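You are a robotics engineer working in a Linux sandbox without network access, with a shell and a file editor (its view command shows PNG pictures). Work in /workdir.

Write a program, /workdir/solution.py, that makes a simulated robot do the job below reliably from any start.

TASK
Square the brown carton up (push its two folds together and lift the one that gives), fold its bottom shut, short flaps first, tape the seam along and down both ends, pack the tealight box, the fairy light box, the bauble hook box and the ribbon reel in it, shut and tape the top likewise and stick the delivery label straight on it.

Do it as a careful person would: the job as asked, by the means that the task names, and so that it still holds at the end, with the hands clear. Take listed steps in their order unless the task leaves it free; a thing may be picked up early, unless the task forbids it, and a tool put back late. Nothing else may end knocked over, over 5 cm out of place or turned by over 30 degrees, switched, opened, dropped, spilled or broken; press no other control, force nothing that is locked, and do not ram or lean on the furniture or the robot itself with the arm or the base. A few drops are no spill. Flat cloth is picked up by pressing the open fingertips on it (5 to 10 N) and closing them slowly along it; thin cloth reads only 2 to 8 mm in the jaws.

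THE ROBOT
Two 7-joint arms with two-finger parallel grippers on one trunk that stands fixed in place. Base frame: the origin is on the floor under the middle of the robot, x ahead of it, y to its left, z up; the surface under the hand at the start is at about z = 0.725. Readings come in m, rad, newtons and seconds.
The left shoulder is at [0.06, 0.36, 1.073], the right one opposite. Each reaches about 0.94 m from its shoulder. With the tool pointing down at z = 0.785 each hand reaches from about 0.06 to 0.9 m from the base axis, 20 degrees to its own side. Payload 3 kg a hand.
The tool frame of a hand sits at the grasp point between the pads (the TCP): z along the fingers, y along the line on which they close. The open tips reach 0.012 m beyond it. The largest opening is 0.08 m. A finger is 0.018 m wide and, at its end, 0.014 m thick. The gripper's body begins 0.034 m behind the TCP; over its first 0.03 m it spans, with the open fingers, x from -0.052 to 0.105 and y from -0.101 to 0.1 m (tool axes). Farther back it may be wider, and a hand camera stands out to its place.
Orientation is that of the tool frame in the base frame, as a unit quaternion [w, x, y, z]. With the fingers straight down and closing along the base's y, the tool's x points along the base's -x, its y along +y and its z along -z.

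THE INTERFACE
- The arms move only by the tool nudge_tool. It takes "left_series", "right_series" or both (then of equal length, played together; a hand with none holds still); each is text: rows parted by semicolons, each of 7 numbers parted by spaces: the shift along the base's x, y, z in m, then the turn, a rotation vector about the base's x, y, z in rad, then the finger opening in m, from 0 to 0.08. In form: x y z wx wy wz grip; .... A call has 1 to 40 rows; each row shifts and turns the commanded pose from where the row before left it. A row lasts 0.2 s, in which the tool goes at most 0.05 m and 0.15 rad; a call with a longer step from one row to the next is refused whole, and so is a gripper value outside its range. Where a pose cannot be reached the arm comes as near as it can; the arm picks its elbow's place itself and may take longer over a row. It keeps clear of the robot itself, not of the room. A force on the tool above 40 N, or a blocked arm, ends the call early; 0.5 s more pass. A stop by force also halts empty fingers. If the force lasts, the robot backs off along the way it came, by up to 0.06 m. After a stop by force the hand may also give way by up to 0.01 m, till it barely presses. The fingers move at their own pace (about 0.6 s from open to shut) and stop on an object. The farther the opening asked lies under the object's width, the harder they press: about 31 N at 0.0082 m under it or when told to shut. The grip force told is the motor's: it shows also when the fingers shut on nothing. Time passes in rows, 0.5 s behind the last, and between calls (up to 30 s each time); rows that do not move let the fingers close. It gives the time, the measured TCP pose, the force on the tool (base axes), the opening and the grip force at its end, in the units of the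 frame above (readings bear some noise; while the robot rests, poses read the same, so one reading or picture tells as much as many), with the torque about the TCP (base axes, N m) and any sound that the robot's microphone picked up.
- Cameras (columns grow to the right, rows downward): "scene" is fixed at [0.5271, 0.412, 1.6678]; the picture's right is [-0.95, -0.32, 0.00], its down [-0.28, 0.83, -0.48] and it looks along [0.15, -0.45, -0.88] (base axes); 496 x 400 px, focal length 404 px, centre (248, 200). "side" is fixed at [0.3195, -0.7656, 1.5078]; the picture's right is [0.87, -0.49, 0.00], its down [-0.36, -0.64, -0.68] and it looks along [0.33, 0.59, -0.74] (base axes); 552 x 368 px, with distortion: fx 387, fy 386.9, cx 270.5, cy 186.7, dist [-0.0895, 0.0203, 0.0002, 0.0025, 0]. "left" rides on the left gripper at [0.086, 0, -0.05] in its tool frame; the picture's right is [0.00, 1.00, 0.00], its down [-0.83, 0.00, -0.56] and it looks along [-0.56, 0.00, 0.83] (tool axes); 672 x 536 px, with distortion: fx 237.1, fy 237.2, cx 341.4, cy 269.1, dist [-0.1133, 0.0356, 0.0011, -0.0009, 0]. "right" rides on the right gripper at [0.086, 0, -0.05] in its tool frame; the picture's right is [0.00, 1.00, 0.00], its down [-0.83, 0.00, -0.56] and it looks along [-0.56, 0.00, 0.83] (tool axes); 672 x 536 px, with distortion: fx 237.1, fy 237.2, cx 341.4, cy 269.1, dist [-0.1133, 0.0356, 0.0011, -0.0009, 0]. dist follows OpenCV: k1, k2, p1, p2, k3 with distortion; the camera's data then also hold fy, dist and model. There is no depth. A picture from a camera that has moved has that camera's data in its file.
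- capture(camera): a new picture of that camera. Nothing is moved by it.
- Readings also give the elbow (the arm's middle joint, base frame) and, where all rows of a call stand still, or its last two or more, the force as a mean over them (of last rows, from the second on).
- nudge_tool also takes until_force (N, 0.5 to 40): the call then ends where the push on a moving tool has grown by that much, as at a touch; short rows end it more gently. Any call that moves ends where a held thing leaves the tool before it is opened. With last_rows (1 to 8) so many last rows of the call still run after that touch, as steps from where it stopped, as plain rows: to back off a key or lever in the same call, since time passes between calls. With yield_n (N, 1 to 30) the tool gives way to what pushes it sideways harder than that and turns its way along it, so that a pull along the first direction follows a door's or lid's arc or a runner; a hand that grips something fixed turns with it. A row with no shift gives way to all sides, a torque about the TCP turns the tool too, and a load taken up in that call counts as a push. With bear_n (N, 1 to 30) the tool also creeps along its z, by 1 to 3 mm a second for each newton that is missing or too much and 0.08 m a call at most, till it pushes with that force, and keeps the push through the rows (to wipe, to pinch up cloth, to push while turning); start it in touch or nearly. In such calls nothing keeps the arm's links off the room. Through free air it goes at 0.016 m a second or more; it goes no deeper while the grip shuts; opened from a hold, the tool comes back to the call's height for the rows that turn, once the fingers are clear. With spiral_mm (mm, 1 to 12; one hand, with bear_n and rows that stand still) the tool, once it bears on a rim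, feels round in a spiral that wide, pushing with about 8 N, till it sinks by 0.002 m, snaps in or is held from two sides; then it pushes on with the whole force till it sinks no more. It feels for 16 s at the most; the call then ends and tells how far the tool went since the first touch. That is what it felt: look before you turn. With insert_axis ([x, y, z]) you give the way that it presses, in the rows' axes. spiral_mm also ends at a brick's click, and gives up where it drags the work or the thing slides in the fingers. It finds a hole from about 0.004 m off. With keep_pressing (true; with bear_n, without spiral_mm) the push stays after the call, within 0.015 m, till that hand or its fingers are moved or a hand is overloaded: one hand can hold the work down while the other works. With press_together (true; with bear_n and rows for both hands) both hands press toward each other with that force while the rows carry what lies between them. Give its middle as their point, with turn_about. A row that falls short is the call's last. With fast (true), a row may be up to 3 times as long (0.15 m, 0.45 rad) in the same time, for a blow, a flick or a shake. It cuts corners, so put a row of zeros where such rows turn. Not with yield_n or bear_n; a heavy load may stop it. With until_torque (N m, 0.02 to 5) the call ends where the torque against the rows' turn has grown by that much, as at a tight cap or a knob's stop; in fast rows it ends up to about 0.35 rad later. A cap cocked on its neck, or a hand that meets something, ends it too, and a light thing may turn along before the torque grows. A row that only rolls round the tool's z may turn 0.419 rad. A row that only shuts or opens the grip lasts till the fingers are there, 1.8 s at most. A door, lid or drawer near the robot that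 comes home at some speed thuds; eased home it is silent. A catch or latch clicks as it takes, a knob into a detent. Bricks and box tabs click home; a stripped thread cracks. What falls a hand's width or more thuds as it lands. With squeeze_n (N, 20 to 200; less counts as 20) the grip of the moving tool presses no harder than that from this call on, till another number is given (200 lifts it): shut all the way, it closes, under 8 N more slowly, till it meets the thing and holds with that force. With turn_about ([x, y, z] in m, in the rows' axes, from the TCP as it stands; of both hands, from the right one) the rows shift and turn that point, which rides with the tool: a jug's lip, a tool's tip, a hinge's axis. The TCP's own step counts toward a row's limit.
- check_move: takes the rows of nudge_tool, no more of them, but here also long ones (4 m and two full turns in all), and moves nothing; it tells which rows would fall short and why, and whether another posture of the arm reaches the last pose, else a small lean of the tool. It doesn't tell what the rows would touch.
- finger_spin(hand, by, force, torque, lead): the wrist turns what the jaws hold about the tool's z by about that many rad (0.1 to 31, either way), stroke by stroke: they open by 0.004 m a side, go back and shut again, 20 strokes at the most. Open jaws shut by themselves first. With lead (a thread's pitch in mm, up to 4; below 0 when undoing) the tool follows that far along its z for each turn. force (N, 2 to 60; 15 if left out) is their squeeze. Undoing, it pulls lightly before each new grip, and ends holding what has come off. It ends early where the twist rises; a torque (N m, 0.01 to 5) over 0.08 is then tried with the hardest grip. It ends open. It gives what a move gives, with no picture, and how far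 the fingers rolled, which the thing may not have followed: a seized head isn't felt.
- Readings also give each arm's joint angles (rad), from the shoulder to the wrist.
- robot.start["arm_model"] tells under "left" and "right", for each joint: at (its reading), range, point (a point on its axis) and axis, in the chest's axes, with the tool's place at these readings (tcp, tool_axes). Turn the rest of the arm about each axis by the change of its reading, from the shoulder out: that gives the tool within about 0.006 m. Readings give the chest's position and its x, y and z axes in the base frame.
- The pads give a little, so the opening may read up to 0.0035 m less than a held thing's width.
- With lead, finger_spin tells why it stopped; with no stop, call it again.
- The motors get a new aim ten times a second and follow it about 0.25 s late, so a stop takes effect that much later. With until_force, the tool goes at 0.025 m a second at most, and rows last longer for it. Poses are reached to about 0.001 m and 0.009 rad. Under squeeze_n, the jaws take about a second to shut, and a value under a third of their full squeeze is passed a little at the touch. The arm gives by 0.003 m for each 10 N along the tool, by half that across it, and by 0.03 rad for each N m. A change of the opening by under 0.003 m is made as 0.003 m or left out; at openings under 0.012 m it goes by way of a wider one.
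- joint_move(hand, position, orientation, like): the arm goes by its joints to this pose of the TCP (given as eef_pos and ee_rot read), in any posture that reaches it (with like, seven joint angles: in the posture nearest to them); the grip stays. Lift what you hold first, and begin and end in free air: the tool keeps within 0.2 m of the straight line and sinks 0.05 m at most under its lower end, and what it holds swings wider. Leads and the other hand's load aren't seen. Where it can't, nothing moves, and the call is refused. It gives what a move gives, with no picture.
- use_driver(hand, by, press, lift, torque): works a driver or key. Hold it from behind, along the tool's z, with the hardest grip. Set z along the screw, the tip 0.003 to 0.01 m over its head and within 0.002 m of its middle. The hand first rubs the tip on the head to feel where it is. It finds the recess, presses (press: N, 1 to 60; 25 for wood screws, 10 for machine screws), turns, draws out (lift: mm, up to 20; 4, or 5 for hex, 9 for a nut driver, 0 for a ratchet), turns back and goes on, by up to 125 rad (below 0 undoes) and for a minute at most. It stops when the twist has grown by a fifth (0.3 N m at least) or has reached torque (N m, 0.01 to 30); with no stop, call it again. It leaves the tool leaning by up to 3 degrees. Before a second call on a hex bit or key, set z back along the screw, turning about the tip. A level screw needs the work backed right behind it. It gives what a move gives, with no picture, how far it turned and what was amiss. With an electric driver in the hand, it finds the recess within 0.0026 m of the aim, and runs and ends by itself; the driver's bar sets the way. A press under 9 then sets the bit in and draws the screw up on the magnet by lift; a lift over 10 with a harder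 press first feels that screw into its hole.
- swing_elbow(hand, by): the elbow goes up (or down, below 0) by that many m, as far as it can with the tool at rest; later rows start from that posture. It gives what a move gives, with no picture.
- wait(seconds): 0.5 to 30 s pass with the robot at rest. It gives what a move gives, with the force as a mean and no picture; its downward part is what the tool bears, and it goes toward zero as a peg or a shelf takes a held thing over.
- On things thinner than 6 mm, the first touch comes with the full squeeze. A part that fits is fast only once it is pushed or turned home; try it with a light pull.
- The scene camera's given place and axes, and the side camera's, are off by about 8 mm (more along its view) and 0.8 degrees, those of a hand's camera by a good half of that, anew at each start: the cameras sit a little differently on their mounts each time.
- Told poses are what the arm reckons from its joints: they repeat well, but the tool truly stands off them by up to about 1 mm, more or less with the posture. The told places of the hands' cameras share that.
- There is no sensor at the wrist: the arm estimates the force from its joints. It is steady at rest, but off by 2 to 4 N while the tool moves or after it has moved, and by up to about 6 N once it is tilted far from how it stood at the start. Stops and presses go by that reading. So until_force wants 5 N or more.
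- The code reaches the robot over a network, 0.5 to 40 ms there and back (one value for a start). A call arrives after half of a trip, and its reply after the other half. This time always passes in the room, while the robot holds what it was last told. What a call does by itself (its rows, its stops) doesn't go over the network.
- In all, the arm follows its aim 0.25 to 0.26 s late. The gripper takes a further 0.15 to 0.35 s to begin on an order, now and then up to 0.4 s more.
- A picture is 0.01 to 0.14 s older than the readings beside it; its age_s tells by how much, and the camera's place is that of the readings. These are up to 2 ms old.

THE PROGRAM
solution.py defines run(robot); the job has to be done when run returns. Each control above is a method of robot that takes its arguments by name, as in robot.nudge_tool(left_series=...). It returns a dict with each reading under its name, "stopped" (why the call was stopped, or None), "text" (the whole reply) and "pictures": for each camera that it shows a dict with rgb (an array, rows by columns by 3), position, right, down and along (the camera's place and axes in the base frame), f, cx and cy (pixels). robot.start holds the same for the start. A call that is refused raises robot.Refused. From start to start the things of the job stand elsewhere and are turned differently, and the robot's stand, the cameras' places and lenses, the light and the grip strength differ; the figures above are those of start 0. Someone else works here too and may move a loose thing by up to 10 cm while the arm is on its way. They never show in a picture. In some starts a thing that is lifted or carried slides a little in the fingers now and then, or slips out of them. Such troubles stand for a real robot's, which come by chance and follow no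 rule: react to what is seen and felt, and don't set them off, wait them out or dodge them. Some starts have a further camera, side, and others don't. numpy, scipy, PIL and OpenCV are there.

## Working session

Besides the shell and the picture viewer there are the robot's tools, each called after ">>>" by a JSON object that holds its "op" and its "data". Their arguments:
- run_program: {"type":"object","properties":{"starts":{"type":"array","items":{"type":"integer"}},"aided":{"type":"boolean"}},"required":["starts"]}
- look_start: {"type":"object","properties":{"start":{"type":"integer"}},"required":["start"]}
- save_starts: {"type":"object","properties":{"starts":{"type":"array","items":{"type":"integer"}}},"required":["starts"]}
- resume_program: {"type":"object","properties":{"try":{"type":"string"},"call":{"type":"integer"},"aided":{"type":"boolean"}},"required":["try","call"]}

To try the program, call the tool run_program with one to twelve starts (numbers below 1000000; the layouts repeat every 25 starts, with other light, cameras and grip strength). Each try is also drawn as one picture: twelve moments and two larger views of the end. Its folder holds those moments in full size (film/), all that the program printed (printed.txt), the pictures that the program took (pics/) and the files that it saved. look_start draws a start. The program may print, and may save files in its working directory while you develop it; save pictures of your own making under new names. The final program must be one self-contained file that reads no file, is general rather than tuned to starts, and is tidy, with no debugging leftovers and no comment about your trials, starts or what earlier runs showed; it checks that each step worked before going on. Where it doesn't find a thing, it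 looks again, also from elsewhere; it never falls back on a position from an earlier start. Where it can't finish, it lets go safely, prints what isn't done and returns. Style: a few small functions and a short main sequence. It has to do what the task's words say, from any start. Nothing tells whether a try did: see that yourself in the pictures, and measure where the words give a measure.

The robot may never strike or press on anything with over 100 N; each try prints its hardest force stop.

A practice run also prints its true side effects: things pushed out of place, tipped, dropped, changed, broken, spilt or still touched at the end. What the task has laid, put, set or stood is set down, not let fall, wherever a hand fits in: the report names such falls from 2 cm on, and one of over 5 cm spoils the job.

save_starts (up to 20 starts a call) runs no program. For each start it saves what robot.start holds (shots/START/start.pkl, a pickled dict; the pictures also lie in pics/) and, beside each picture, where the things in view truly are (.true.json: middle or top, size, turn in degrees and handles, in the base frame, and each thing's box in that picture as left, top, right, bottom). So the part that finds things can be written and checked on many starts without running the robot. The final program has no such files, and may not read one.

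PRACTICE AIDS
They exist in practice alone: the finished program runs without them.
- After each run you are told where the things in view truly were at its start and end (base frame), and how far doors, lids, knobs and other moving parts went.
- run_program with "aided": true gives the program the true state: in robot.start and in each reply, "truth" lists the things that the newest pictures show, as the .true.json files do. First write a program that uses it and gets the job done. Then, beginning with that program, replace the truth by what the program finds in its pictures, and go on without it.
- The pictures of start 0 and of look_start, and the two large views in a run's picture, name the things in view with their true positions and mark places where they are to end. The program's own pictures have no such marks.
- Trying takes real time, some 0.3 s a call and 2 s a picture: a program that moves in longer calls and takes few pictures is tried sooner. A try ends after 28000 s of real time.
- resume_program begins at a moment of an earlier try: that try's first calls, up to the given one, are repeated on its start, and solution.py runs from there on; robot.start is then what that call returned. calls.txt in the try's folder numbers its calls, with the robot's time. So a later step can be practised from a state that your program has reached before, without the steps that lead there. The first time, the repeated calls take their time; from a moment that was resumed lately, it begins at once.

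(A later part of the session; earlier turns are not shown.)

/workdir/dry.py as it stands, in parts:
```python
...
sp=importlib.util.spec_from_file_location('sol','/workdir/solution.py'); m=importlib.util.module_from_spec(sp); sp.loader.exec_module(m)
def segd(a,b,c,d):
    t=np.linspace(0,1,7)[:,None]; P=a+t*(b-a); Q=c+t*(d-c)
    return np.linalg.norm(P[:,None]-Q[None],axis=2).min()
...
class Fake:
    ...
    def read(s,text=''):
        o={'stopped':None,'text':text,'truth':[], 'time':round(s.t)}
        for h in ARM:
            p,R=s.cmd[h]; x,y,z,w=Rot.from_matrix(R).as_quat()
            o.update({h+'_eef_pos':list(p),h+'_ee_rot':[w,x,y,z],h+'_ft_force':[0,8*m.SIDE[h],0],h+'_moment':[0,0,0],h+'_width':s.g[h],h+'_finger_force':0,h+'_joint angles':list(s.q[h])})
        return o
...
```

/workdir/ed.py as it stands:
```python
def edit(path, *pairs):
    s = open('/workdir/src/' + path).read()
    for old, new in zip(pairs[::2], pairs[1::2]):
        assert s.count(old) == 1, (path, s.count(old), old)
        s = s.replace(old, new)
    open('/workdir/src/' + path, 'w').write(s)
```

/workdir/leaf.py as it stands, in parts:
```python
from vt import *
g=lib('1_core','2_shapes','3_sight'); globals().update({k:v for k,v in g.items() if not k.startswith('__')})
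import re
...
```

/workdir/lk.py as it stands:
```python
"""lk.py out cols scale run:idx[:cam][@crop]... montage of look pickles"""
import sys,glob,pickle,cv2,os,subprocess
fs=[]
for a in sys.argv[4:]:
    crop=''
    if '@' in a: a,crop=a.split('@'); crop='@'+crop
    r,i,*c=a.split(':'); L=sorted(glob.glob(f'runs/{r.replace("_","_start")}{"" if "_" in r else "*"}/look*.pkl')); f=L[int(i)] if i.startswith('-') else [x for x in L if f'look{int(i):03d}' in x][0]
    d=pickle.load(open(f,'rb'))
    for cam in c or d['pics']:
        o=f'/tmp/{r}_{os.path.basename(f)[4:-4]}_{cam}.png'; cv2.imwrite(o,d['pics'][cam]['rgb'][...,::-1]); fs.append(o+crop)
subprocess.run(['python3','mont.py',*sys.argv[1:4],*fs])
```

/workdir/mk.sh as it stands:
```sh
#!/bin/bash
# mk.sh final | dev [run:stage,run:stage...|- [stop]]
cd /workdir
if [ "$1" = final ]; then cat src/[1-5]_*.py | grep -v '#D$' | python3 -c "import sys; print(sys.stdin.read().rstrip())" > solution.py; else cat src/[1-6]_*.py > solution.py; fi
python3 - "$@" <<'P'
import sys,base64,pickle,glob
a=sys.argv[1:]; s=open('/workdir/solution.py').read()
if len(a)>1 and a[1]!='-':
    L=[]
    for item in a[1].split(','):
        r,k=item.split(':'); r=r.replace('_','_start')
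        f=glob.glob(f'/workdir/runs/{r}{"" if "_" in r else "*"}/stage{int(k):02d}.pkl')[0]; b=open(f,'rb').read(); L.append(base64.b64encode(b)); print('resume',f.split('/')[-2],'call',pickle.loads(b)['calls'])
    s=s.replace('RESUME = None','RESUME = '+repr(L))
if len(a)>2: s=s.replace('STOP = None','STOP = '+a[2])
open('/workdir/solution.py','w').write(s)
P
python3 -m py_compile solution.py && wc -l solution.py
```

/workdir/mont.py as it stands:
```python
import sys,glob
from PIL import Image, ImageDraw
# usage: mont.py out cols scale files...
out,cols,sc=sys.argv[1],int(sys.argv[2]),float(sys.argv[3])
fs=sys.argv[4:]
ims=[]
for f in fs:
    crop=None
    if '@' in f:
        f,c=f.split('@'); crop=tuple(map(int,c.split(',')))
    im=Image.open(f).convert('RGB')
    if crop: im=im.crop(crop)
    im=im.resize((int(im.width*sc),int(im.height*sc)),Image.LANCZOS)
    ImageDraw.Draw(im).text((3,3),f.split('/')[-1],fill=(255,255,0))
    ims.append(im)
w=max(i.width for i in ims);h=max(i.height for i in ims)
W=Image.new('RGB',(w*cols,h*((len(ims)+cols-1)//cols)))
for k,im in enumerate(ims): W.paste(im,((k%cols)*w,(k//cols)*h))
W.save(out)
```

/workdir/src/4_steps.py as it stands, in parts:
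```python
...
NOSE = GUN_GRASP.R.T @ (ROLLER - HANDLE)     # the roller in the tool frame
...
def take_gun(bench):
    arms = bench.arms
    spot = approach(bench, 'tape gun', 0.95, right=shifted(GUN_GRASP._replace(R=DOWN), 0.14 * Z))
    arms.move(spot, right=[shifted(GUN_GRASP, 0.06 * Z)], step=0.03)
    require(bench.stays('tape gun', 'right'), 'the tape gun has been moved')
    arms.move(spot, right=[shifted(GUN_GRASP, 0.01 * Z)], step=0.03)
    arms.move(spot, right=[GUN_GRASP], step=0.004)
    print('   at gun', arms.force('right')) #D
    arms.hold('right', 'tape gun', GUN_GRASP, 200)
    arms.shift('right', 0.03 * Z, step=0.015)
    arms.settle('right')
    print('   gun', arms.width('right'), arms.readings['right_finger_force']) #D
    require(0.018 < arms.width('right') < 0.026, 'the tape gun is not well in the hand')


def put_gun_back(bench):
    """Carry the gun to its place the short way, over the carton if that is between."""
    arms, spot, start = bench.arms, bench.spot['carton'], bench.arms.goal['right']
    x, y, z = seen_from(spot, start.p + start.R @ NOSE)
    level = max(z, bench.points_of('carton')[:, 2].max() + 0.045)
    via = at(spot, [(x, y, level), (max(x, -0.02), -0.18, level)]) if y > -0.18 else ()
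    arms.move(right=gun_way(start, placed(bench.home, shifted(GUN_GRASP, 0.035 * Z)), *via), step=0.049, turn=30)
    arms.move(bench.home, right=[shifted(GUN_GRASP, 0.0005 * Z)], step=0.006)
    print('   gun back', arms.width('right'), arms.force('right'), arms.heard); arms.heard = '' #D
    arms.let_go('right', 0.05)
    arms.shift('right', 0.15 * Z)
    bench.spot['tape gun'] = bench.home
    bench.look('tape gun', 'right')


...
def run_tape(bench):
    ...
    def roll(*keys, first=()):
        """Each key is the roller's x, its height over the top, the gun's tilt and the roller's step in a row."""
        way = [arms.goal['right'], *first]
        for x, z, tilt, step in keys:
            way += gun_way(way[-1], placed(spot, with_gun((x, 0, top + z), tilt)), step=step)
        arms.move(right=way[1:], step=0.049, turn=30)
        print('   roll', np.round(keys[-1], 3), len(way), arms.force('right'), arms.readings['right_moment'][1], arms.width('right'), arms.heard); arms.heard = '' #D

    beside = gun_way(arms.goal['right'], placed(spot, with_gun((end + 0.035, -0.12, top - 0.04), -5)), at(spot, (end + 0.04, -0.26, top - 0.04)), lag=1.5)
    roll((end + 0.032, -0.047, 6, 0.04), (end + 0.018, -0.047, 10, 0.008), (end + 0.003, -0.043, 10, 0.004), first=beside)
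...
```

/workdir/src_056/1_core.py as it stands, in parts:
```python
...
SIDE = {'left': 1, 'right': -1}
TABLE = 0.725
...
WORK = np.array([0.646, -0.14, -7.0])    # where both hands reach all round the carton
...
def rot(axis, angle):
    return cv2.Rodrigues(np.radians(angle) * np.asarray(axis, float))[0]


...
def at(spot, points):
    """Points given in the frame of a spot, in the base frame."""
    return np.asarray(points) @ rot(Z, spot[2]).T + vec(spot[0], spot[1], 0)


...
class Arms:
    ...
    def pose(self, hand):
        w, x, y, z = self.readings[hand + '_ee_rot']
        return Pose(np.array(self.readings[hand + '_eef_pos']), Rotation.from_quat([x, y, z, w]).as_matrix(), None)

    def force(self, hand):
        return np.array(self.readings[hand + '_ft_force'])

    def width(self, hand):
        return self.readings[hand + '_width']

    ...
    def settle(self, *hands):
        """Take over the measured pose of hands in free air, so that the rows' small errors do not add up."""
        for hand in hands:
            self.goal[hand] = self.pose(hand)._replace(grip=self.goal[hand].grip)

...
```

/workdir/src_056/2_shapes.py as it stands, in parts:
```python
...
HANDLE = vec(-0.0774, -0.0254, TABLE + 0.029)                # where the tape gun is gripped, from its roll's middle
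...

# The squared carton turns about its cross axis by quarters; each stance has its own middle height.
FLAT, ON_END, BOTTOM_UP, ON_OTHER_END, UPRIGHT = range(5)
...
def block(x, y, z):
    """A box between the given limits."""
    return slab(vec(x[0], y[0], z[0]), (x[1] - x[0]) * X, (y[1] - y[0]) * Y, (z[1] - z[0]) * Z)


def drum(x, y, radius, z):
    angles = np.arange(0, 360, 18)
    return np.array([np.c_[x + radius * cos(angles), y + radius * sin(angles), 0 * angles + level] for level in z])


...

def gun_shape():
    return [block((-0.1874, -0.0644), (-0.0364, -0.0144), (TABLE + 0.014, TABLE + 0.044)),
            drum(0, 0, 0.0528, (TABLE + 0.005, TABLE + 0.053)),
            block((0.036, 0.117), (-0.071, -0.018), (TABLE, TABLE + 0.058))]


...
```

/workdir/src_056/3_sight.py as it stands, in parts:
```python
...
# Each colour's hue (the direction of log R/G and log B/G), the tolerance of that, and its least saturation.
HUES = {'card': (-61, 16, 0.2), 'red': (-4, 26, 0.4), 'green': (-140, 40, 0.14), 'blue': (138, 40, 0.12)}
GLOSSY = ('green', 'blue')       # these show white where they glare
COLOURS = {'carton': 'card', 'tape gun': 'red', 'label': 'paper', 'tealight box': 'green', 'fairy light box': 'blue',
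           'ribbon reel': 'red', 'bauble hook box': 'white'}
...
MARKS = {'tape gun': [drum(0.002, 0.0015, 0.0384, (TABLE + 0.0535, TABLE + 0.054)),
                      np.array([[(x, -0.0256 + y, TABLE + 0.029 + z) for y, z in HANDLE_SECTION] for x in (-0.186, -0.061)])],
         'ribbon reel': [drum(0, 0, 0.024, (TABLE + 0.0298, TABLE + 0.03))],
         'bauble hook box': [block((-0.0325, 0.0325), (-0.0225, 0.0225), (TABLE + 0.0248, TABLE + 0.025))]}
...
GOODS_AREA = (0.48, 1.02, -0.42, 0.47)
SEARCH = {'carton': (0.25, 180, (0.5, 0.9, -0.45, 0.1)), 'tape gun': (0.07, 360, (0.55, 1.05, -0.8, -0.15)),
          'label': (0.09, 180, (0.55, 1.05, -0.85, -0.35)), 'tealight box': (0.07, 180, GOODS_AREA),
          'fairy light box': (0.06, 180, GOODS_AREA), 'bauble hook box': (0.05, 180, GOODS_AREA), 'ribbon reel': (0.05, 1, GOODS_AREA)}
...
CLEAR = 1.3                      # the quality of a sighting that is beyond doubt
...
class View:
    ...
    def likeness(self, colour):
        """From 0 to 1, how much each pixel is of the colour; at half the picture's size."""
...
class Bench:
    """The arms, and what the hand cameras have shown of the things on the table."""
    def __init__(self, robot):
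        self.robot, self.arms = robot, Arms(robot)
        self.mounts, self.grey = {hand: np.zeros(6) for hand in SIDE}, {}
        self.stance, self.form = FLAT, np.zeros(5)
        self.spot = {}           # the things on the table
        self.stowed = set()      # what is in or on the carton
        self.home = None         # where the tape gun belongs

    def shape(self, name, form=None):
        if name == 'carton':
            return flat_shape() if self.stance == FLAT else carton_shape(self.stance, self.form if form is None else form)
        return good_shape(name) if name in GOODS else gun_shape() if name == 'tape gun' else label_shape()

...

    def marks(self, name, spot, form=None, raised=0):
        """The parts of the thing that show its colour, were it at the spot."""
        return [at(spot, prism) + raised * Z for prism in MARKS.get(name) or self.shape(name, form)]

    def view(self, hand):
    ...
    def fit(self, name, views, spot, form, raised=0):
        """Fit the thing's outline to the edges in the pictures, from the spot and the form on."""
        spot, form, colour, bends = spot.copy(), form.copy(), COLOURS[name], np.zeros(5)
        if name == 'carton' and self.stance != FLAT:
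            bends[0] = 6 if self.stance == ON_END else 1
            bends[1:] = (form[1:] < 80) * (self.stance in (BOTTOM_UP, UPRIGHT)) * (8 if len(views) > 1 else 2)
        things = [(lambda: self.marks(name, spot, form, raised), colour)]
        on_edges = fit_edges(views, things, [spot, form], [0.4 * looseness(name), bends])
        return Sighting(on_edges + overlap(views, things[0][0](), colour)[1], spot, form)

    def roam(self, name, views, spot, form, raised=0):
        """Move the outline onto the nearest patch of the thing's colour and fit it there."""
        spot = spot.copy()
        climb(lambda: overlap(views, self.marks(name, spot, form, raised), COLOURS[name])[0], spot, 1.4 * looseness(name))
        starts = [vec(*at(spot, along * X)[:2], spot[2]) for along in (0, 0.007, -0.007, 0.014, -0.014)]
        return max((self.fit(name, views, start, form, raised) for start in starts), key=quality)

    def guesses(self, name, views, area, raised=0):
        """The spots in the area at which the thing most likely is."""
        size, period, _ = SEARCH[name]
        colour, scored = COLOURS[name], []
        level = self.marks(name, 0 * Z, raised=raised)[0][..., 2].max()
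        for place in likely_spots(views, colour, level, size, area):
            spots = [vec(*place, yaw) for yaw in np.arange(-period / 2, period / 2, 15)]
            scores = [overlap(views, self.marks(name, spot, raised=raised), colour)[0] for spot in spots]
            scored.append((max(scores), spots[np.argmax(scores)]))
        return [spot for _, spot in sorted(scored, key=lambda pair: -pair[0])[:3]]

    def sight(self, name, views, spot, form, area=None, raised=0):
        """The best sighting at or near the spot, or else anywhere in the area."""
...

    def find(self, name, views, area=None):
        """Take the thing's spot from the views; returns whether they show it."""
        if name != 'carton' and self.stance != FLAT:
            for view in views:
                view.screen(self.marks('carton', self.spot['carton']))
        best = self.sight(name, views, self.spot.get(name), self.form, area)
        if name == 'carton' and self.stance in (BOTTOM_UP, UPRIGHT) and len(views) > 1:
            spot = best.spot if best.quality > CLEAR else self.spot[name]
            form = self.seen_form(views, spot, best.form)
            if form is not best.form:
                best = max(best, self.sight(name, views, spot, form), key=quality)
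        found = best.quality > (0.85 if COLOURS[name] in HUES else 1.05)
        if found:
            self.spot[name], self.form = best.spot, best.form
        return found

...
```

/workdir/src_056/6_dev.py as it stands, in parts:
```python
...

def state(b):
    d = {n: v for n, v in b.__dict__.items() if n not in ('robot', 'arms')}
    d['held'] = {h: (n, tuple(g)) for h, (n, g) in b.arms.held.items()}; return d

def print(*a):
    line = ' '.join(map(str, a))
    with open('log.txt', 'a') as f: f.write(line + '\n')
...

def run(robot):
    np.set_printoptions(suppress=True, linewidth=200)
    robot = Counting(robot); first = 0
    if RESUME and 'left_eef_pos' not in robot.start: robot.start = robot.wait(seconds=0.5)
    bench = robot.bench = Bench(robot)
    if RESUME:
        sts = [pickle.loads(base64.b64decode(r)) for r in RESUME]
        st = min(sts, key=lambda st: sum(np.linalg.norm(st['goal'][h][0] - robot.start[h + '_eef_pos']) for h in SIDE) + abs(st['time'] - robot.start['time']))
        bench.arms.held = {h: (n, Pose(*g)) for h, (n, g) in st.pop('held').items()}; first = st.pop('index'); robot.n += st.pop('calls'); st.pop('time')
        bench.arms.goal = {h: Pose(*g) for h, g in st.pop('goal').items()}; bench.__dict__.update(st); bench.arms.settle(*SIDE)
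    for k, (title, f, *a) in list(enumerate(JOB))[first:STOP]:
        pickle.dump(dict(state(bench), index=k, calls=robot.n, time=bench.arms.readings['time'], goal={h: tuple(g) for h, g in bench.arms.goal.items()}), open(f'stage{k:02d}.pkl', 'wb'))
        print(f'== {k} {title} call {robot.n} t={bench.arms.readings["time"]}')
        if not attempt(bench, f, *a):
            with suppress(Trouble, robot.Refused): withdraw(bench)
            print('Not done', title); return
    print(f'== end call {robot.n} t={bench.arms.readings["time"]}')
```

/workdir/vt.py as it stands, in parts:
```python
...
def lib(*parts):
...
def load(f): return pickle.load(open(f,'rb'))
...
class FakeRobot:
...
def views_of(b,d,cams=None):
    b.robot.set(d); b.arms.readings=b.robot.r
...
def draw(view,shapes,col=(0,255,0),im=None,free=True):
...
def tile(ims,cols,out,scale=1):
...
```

```bash
cd /workdir; python3 - <<'E'
from ed import edit
edit('6_dev.py',"bench.__dict__.update(st); bench.arms.settle(*SIDE)\n","bench.__dict__.update(st); bench.arms.settle(*SIDE)\n        if bench.home is None: bench.home = bench.spot.get('tape gun')\n")
E
./mk.sh dev 056_107:12 13
```

```text
resume 056_start107 call 337
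1591 solution.py
```

>>> {"op": "resume_program", "data": {"try": "056_start107", "call": 337}}

```text
start 107: the program ran to its end; ended at 786 s after 41 calls; force stops 0; side effects: none; picture: runs/058_start107/film.png
truly, at the start (base frame, m): brown carton middle [0.693, -0.047, 0.727], turned -70.0 degrees; tealight box middle [0.677, 0.342, 0.743], turned 114.0 degrees; brown carton inside top [0.651, -0.062, 0.803], turned -70.0 degrees; fairy light box middle [0.749, 0.154, 0.745], turned -110.0 degrees; bauble hook box middle [0.631, 0.132, 0.737], turned -94.0 degrees; ribbon reel middle [0.909, 0.226, 0.74], turned -49.0 degrees; delivery label middle [0.878, -0.595, 0.8], turned -90.0 degrees; brown carton back bottom flap middle [0.659, -0.218, 0.736], turned to 0.0 degrees (shut 90.0, open 0.0); brown carton left bottom flap middle [0.601, -0.043, 0.733], turned to 0.0 degrees (shut 90.0, open 0.0); brown carton front bottom flap middle [0.609, -0.077, 0.727], turned to 0.0 degrees (shut 90.0, open 0.0); brown carton left wall middle [0.681, -0.014, 0.733], turned to 2.0 degrees (shut 90.0, open 0.0); brown carton back wall middle [0.743, -0.188, 0.736], turned to 178.0 degrees (shut 90.0, open 0.0); brown carton left top flap middle [0.761, 0.014, 0.733], turned to 0.0 degrees (shut 90.0, open 0.0); brown carton front top flap middle [0.776, -0.017, 0.727], turned to 0.0 degrees (shut 90.0, open 0.0); brown carton back top flap middle [0.827, -0.158, 0.736], turned to 0.0 degrees (shut 90.0, open 0.0); red tape gun middle [0.769, -0.429, 0.754], turned -4.0 degrees
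truly, at the end (base frame, m): brown carton middle [0.651, -0.059, 0.777], turned -6.0 degrees; delivery label middle [0.878, -0.595, 0.8], turned -90.0 degrees; brown carton front top flap middle [0.647, -0.097, 0.828], turned to 90.3 degrees (shut 90.0, open 0.0); brown carton back top flap middle [0.639, -0.174, 0.828], turned to 90.2 degrees (shut 90.0, open 0.0); brown carton back wall middle [0.635, -0.212, 0.777], turned to 90.2 degrees (shut 90.0, open 0.0); brown carton left top flap middle [0.57, -0.127, 0.824], turned to 90.0 degrees (shut 90.0, open 0.0); brown carton right top flap middle [0.716, -0.143, 0.824], turned to 90.0 degrees (shut 90.0, open 0.0); brown carton left wall middle [0.532, -0.123, 0.777], turned to 89.8 degrees (shut 90.0, open 0.0); red tape gun middle [0.771, -0.429, 0.754], turned -5.0 degrees; brown carton right wall middle [0.754, -0.147, 0.777], turned to 89.8 degrees (shut 90.0, open 0.0)
truly, parts that move: brown carton back bottom flap turns from 90 (shut) to 0 (open) degrees: 0 at the start, 0 to 90 on the way, 90 at the end; brown carton left bottom flap turns from 90 (shut) to 0 (open) degrees: 0 at the start, 0 to 0 on the way, 0 at the end; brown carton front bottom flap turns from 90 (shut) to 0 (open) degrees: 0 at the start, 0 to 0 on the way, 0 at the end; brown carton left wall turns from 90 (shut) to 0 (open) degrees: 2 at the start, 2 to 89.9 on the way, 89.8 at the end; brown carton back wall turns from 90 (shut) to 0 (open) degrees: 178 at the start, 90.1 to 178 on the way, 90.2 at the end; brown carton left top flap turns from 90 (shut) to 0 (open) degrees: 0 at the start, 0 to 90 on the way, 90 at the end; brown carton front top flap turns from 90 (shut) to 0 (open) degrees: 0 at the start, 0 to 90.3 on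 the way, 90.3 at the end; brown carton back top flap turns from 90 (shut) to 0 (open) degrees: 0 at the start, 0 to 90.3 on the way, 90.2 at the end
```

```bash
cd /workdir; cat runs/058_start107/log.txt; tail -42 runs/058_start107/calls.txt | awk '{printf "%s ", $2}'; python3 lk.py /tmp/a.png 2 0.8 058_107:-2 058_107:-1
```

```text
== 12 tape the top call 337 t=691.0
   sight carton 1 1.61 [ 0.6397 -0.1346 -6.8768] [-1. 89. 89. 50. 50.]
   pressed [-6.4  3.2 23.6]
   sight tape gun 1 1.77 [ 0.8058 -0.4238 -4.1139] 
   sight tape gun 1 1.87 [ 0.8061 -0.4235 -4.181 ] 
   at gun [-1.5 -2.5  4. ]
   gun 0.0219 44.8
   roll [ 0.116 -0.043 10.     0.004] 30 [ 4.  -0.3 -1.3] -0.95 0.0219 heard: rip
   roll [ 0.074  0.008 -4.     0.002] 36 [-0.5 -1.2 12.1] -0.02 0.0219 heard: rip, rip, rip
   steady [-4.8  4.5 17.4]
   roll [-0.106  0.008 -6.     0.008] 25 [ 0.6 -0.5 20.4] -0.08 0.0219 heard: rip, rip, rip, rip
   roll [ -0.116  -0.007 -62.      0.004] 21 [-11.3  -1.7  -1.1] 1.28 0.0219 heard: rip
   roll [ -0.112  -0.033 -62.      0.004] 8 [-12.3  -1.3  -0.6] 1.42 0.0222 heard: rip
   roll [ -0.122  -0.044 -30.      0.001] 19 [-5.4 -0.6 -0.5] 0.68 0.0221 heard: snap
   roll [ -0.158  -0.044 -30.      0.009] 6 [-1.1 -1.9 -1.4] 0.24 0.0219 
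   gun back 0.0219 [-0.1 -1.3 -1.8] 
   sight tape gun 1 1.8 [ 0.8066 -0.4235 -4.4916] 
   sight carton 2 1.68 [ 0.6426 -0.1363 -6.3037] [-0. 90. 90. 90. 90.]
   taped [1. 1. 1.] [80, 80]
== end call 378 t=785.5
691.0 694.4 698.5 698.5 699.7 702.5 703.8 705.7 705.8 707.1 707.1 708.1 709.3 711.3 712.3 718.7 726.2 727.2 733.5 735.0 740.3 744.9 746.8 751.1 752.7 757.9 759.6 761.0 762.3 762.4 764.3 769.4 769.4 769.5 769.8 769.9 773.6 773.7 777.6 781.5 781.5 785.5 
```

View /tmp/a.png

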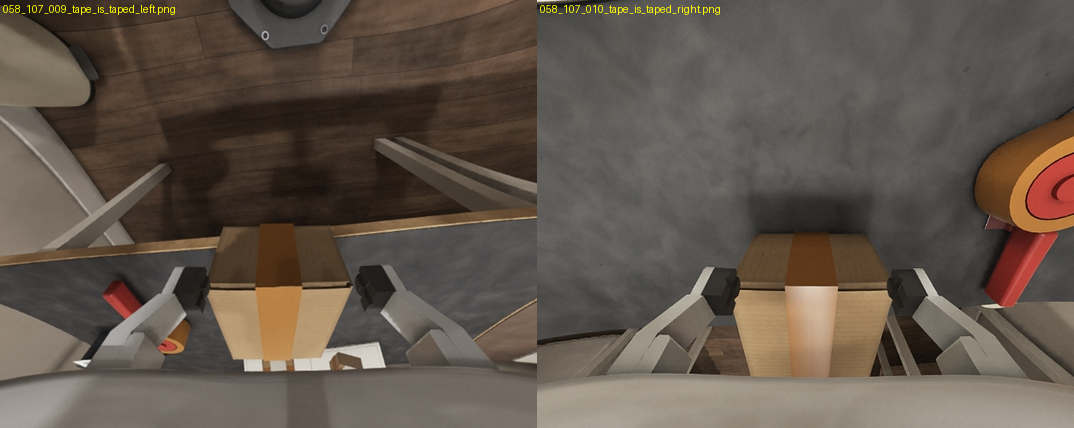

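```bash
cd /workdir; grep -h "roll \[-0.106" runs/056_start*/log.txt | awk '{$1="";print}' | cut -c1-60; python3 - <<'E'
from ed import edit
edit('4_steps.py',"arms.width('right'), arms.heard); arms.heard = '' #D\n\n    beside","arms.width('right'), off(arms), arms.heard); arms.heard = '' #D\n\n    beside",
"    print('   gun back', arms.width('right'), arms.force('right'), arms.heard)","    print('   gun back', arms.width('right'), arms.force('right'), off(arms), arms.heard)",
"    print('   at gun', arms.force('right')) #D","    print('   at gun', arms.force('right'), off(arms)) #D",
"""    arms.settle('right')
    print('   gun', arms.width('right'), arms.readings['right_finger_force']) #D
""","""    print('   gun', arms.width('right'), arms.readings['right_finger_force'], off(arms)) #D
""")
edit('6_dev.py',"def state(b):","""def off(arms):
    m, g = arms.pose('right'), arms.goal['right']
    return (1000 * (m.p - g.p)).round(1), (1000 * (m.p + m.R @ NOSE - g.p - g.R @ NOSE)).round(1)

def state(b):""")
s=open('dry.py').read()
s=s.replace("def segd","m.off=lambda a:0\ndef segd"); open('dry.py','w').write(s)
E
./mk.sh dev 056_107:12 13
```

```text
 [-0.106 0.008 -6. ] [ 4.2 0.6 16. ] -0.12 0.0218 heard: rip
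 [-0.106 0.008 -6. ] [-0.5 -0.5 11.7] -0.17 0.0219 heard: ri
 [-0.106 0.008 -6. ] [ 0.2 -1.3 14.3] -0.08 0.0219 heard: ri
 [-0.106 0.008 -6. ] [ 4.4 1.3 11.9] -0.01 0.022 heard: rip,
 [-0.106 0.008 -6. ] [ 3.7 0.2 16.3] -0.24 0.022 heard: rip,
 [-0.106 0.008 -6. ] [ 1.6 -2.5 11.1] -0.11 0.022 heard: rip
 [-0.106 0.008 -6. ] [ 1.5 -1.9 14.7] -0.2 0.022 heard: rip,
 [-0.106 0.008 -6. ] [ 1.5 -1.5 16.6] 0.44 0.0219 heard: rip
 [-0.106 0.008 -6. ] [ 2.4 -2.1 19.1] 0.31 0.0219 heard: rip
 [-0.106 0.008 -6. ] [ 4.4 -2.7 21. ] -0.2 0.0218 heard: rip
 [-0.106 0.008 -6. ] [ 4.7 -2.5 21.6] -0.38 0.0218 heard: ri
 [-0.106 0.008 -6. ] [ 2.1 -0.9 14.2] -0.16 0.022 heard: rip
 [-0.106 0.008 -6. ] [ 3. -1.8 16.4] 0.08 0.022 heard: rip, 
resume 056_start107 call 337
1594 solution.py
```

>>> {"op": "resume_program", "data": {"try": "056_start107", "call": 337}}

```text
start 107: the program ran to its end; ended at 783 s after 41 calls; force stops 0; side effects: none; picture: runs/059_start107/film.png
truly, at the start (base frame, m): brown carton middle [0.693, -0.047, 0.727], turned -70.0 degrees; tealight box middle [0.677, 0.342, 0.743], turned 114.0 degrees; brown carton inside top [0.651, -0.062, 0.803], turned -70.0 degrees; fairy light box middle [0.749, 0.154, 0.745], turned -110.0 degrees; bauble hook box middle [0.631, 0.132, 0.737], turned -94.0 degrees; ribbon reel middle [0.909, 0.226, 0.74], turned -49.0 degrees; delivery label middle [0.878, -0.595, 0.8], turned -90.0 degrees; brown carton back bottom flap middle [0.659, -0.218, 0.736], turned to 0.0 degrees (shut 90.0, open 0.0); brown carton left bottom flap middle [0.601, -0.043, 0.733], turned to 0.0 degrees (shut 90.0, open 0.0); brown carton front bottom flap middle [0.609, -0.077, 0.727], turned to 0.0 degrees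 (shut 90.0, open 0.0); brown carton left wall middle [0.681, -0.014, 0.733], turned to 2.0 degrees (shut 90.0, open 0.0); brown carton back wall middle [0.743, -0.188, 0.736], turned to 178.0 degrees (shut 90.0, open 0.0); brown carton left top flap middle [0.761, 0.014, 0.733], turned to 0.0 degrees (shut 90.0, open 0.0); brown carton front top flap middle [0.776, -0.017, 0.727], turned to 0.0 degrees (shut 90.0, open 0.0); brown carton back top flap middle [0.827, -0.158, 0.736], turned to 0.0 degrees (shut 90.0, open 0.0); red tape gun middle [0.769, -0.429, 0.754], turned -4.0 degrees
truly, at the end (base frame, m): brown carton middle [0.652, -0.059, 0.777], turned -6.0 degrees; delivery label middle [0.878, -0.595, 0.8], turned -90.0 degrees; brown carton front top flap middle [0.648, -0.097, 0.828], turned to 90.3 degrees (shut 90.0, open 0.0); brown carton back top flap middle [0.64, -0.173, 0.828], turned to 90.2 degrees (shut 90.0, open 0.0); brown carton back wall middle [0.636, -0.211, 0.777], turned to 90.2 degrees (shut 90.0, open 0.0); brown carton left top flap middle [0.57, -0.127, 0.824], turned to 90.0 degrees (shut 90.0, open 0.0); brown carton right top flap middle [0.717, -0.143, 0.824], turned to 90.0 degrees (shut 90.0, open 0.0); brown carton left wall middle [0.532, -0.123, 0.777], turned to 89.8 degrees (shut 90.0, open 0.0); red tape gun middle [0.77, -0.43, 0.754], turned -4.0 degrees; brown carton right wall middle [0.755, -0.147, 0.777], turned to 89.8 degrees (shut 90.0, open 0.0)
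truly, parts that move: brown carton back bottom flap turns from 90 (shut) to 0 (open) degrees: 0 at the start, 0 to 0 on the way, 0 at the end; brown carton left bottom flap turns from 90 (shut) to 0 (open) degrees: 0 at the start, 0 to 0 on the way, 0 at the end; brown carton front bottom flap turns from 90 (shut) to 0 (open) degrees: 0 at the start, 0 to 0 on the way, 0 at the end; brown carton left wall turns from 90 (shut) to 0 (open) degrees: 2 at the start, 2 to 89.9 on the way, 89.8 at the end; brown carton back wall turns from 90 (shut) to 0 (open) degrees: 178 at the start, 90.1 to 178 on the way, 90.2 at the end; brown carton left top flap turns from 90 (shut) to 0 (open) degrees: 0 at the start, 0 to 90 on the way, 90 at the end; brown carton front top flap turns from 90 (shut) to 0 (open) degrees: 0 at the start, 0 to 90.3 on the way, 90.3 at the end; brown carton back top flap turns from 90 (shut) to 0 (open) degrees: 0 at the start, 0 to 90.3 on the way, 90.2 at the end
```

```bash
cd /workdir; cat runs/059_start107/log.txt | sed 's/array//g'
```

```text
== 12 tape the top call 337 t=691.0
   sight carton 1 1.61 [ 0.6397 -0.1349 -6.7643] [-1. 89. 89. 49. 50.]
   pressed [-3.7  3.  20.6]
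   sight tape gun 1 1.77 [ 0.8059 -0.4237 -4.1214] 
   sight tape gun 1 1.85 [ 0.8064 -0.4236 -4.1972] 
   at gun [-0.5 -2.7  3.8] (([-0.2,  0. ,  0.7]), ([-0.2,  0.2, -0.6]))
   gun 0.0219 45.7 (([-0.6, -0.1, -1. ]), ([-0.7, -0.2, -2.8]))
   roll [ 0.116 -0.043 10.     0.004] 30 [ 4.2 -0.1 -1.9] -1.0 0.0219 (([ 1.9, -1.1,  0. ]), ([ 7.5, -2.1, -2.1])) heard: rip
   roll [ 0.074  0.008 -4.     0.002] 36 [-0.3 -1.9 11.9] -0.06 0.0219 (([-0.2,  0.2,  4.1]), ([-0.1,  0.4,  4. ])) heard: rip, rip, rip, rip
   steady [-5.6  3.1 16.6]
   roll [-0.106  0.008 -6.     0.008] 25 [ 1.7 -0.6 20.2] -0.14 0.0219 (([ 0.9, -0. ,  4.7]), ([0.8, 1.4, 4.7])) heard: rip, rip, rip, rip
   roll [ -0.116  -0.007 -62.      0.004] 21 [-12.  -1.  -1.] 1.27 0.0219 (([-2.7,  0.2, -2.2]), ([-7. ,  1.3, -7.5])) heard: rip
   roll [ -0.112  -0.033 -62.      0.004] 8 [-11.3  -0.7  -1.2] 1.45 0.0221 (([-4.3,  0.6, -2.1]), ([-8.9,  2.3, -7.8])) heard: rip
   roll [ -0.122  -0.044 -30.      0.001] 19 [-7.5 -0.7 -1. ] 0.74 0.0221 (([-1.1,  0.4, -1.4]), ([-4.4,  1.1, -2.6])) heard: snap
   roll [ -0.158  -0.044 -30.      0.009] 6 [-1.4 -0.8 -1. ] 0.14 0.0221 (([ 0.5, -0.5, -0.5]), ([-0.4,  0.2, -0.9])) 
   gun back 0.0219 [-0.6 -2.2 -0.8] (([-0.1, -0.3,  0.1]), ([-0. ,  0. ,  0.3])) 
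   sight tape gun 1 1.81 [ 0.8052 -0.4238 -4.2878] 
   sight carton 2 1.7 [ 0.6432 -0.1359 -6.3676] [-0. 90. 90. 90. 90.]
   taped [1. 1. 1.] [80, 80]
== end call 378 t=782.6
```

```bash
cd /workdir; python3 - <<'E'
from ed import edit
edit('2_shapes.py','''# The squared carton turns about''','''# The tape gun lies hub up, but may fall on any side: for each lie its turn and the height of its roll's middle.
HUB_UP, HUB_DOWN, ON_ROLL, ON_ROLLER = range(4)
LIES = [(np.eye(3), 0.029), (rot(X, 180), 0.029), (rot(Y, -20.7) @ rot(X, -90), 0.0528), (rot(Y, -6.9) @ rot(X, 90), 0.0587)]

# The squared carton turns about''',
'''def gun_shape():
    return [block((-0.1874, -0.0644), (-0.0364, -0.0144), (TABLE + 0.014, TABLE + 0.044)),
            drum(0, 0, 0.0528, (TABLE + 0.005, TABLE + 0.053)),
            block((0.036, 0.117), (-0.071, -0.018), (TABLE, TABLE + 0.058))]
''','''def in_lie(lie, points):
    """Where points of the gun as it lies hub up are in another lie."""
    turn, height = LIES[lie]
    return (points - HANDLE * Z) @ turn.T + (TABLE + height) * Z


def gun_shape(lie):
    """Its roll, its handle and its nose."""
    return [in_lie(lie, prism) for prism in (drum(0, 0, 0.0528, (TABLE + 0.005, TABLE + 0.053)),
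                                             block((-0.1874, -0.0644), (-0.0364, -0.0144), (TABLE + 0.014, TABLE + 0.044)),
                                             block((0.036, 0.117), (-0.071, -0.018), (TABLE, TABLE + 0.058)))]
''')
edit('3_sight.py',"'red': (-4, 26, 0.4), ","'red': (-4, 26, 0.4), 'red or amber': (-35, 70, 0.8),\n        ",
"(0.55, 1.05, -0.8, -0.15))","(0.5, 1.1, -0.8, 0.05))",
"self.stance, self.form = FLAT, np.zeros(5)","self.stance, self.form, self.lie = FLAT, np.zeros(5), HUB_UP",
"gun_shape() if name","gun_shape(self.lie) if name",
'''    def marks(self, name, spot, form=None, raised=0):
        """The parts of the thing that show its colour, were it at the spot."""
        return [at(spot, prism) + raised * Z for prism in MARKS.get(name) or self.shape(name, form)]
''','''    def colour(self, name):
        return 'red or amber' if name == 'tape gun' and self.lie != HUB_UP else COLOURS[name]

    def marks(self, name, spot, form=None, raised=0):
        """The parts of the thing that show its colour, were it at the spot."""
        parts = self.shape(name)[:2] if self.colour(name) != COLOURS[name] else MARKS.get(name) or self.shape(name, form)
        return [at(spot, prism) + raised * Z for prism in parts]
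''',
"spot.copy(), form.copy(), COLOURS[name], np.zeros(5)","spot.copy(), form.copy(), self.colour(name), np.zeros(5)",
"form, raised), COLOURS[name])[0], spot","form, raised), self.colour(name))[0], spot",
"        colour, scored = COLOURS[name], []","        colour, scored = self.colour(name), []",
'''    def find(self, name, views, area=None):''','''    def find_lie(self, views, area):
        """Tell on which side the gun lies."""
        qualities = []
        for self.lie in range(len(LIES)):
            qualities.append(self.sight('tape gun', views, None, self.form, area).quality)
            if qualities[HUB_UP] > CLEAR:
                break
        self.lie = int(np.argmax(qualities))

    def find(self, name, views, area=None):''',
'''        best = self.sight(name, views, self.spot.get(name), self.form, area)
''','''        if name == 'tape gun' and area and self.home is not None:
            self.find_lie(views, area)
        best = self.sight(name, views, self.spot.get(name), self.form, area)
''')
E
cat > tlie.py <<'E'
from vt import *
g=lib('1_core','2_shapes','3_sight'); globals().update({k:v for k,v in g.items() if not k.startswith('__')})
ims=[]
for arg in sys.argv[1:]:
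    run,a,n=arg.split(':'); L=[load(glob.glob(f'runs/{run}/look{k:03d}*')[0]) for k in range(int(a),int(a)+int(n))]
    b=Bench(FakeRobot(L[0])); st=dict(L[0]['state']); st.pop('held'); b.__dict__.update(st)
    views=[v for d in L for v in views_of(b,d)]
    t=time.time(); print(arg, b.find('tape gun',views,SEARCH['tape gun'][2]), b.lie, round(time.time()-t))
    for v in views[1:8:2]:
        im=draw(v,[b.marks('tape gun',b.spot['tape gun'])]); m=cv2.resize(v.likeness('red or amber'),None,fx=2,fy=2); im[...,0]=np.maximum(im[...,0],(m*160).astype(np.uint8)); ims.append(im)
tile(ims,4,'/tmp/a.png',0.6)
E
ls runs/056_start103 | grep look | tail -15 | head -2;  ls runs/056_start134 | grep look | tail -15 | head -2; python3 tlie.py 056_start103:144:8 056_start134:76:8 056_start124:68:8
```

```text
look143_survey.pkl
look144_survey.pkl
look075_survey.pkl
look076_survey.pkl
   sight tape gun 8 0.31 [   0.9935   -0.3522 -193.9737] 
   sight tape gun 8 0.28 [   0.9165   -0.3468 -176.346 ] 
   sight tape gun 8 0.48 [   0.886    -0.3486 -185.5691] 
   sight tape gun 8 0.41 [   0.8915   -0.3467 -185.6691] 
   sight tape gun 8 0.48 [   0.886    -0.3486 -185.5691] 
056_start103:144:8 False 2 3Traceback (most recent call last):
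  File "/workdir/tlie.py", line 10, in <module>
    im=draw(v,[b.marks('tape gun',b.spot['tape gun'])]); m=cv2.resize(v.likeness('red or amber'),None,fx=2,fy=2); im[...,0]=np.maximum(im[...,0],(m*160).astype(np.uint8)); ims.append(im)
                                  ~~~~~~^^^^^^^^^^^^
KeyError: 'tape gun'
```

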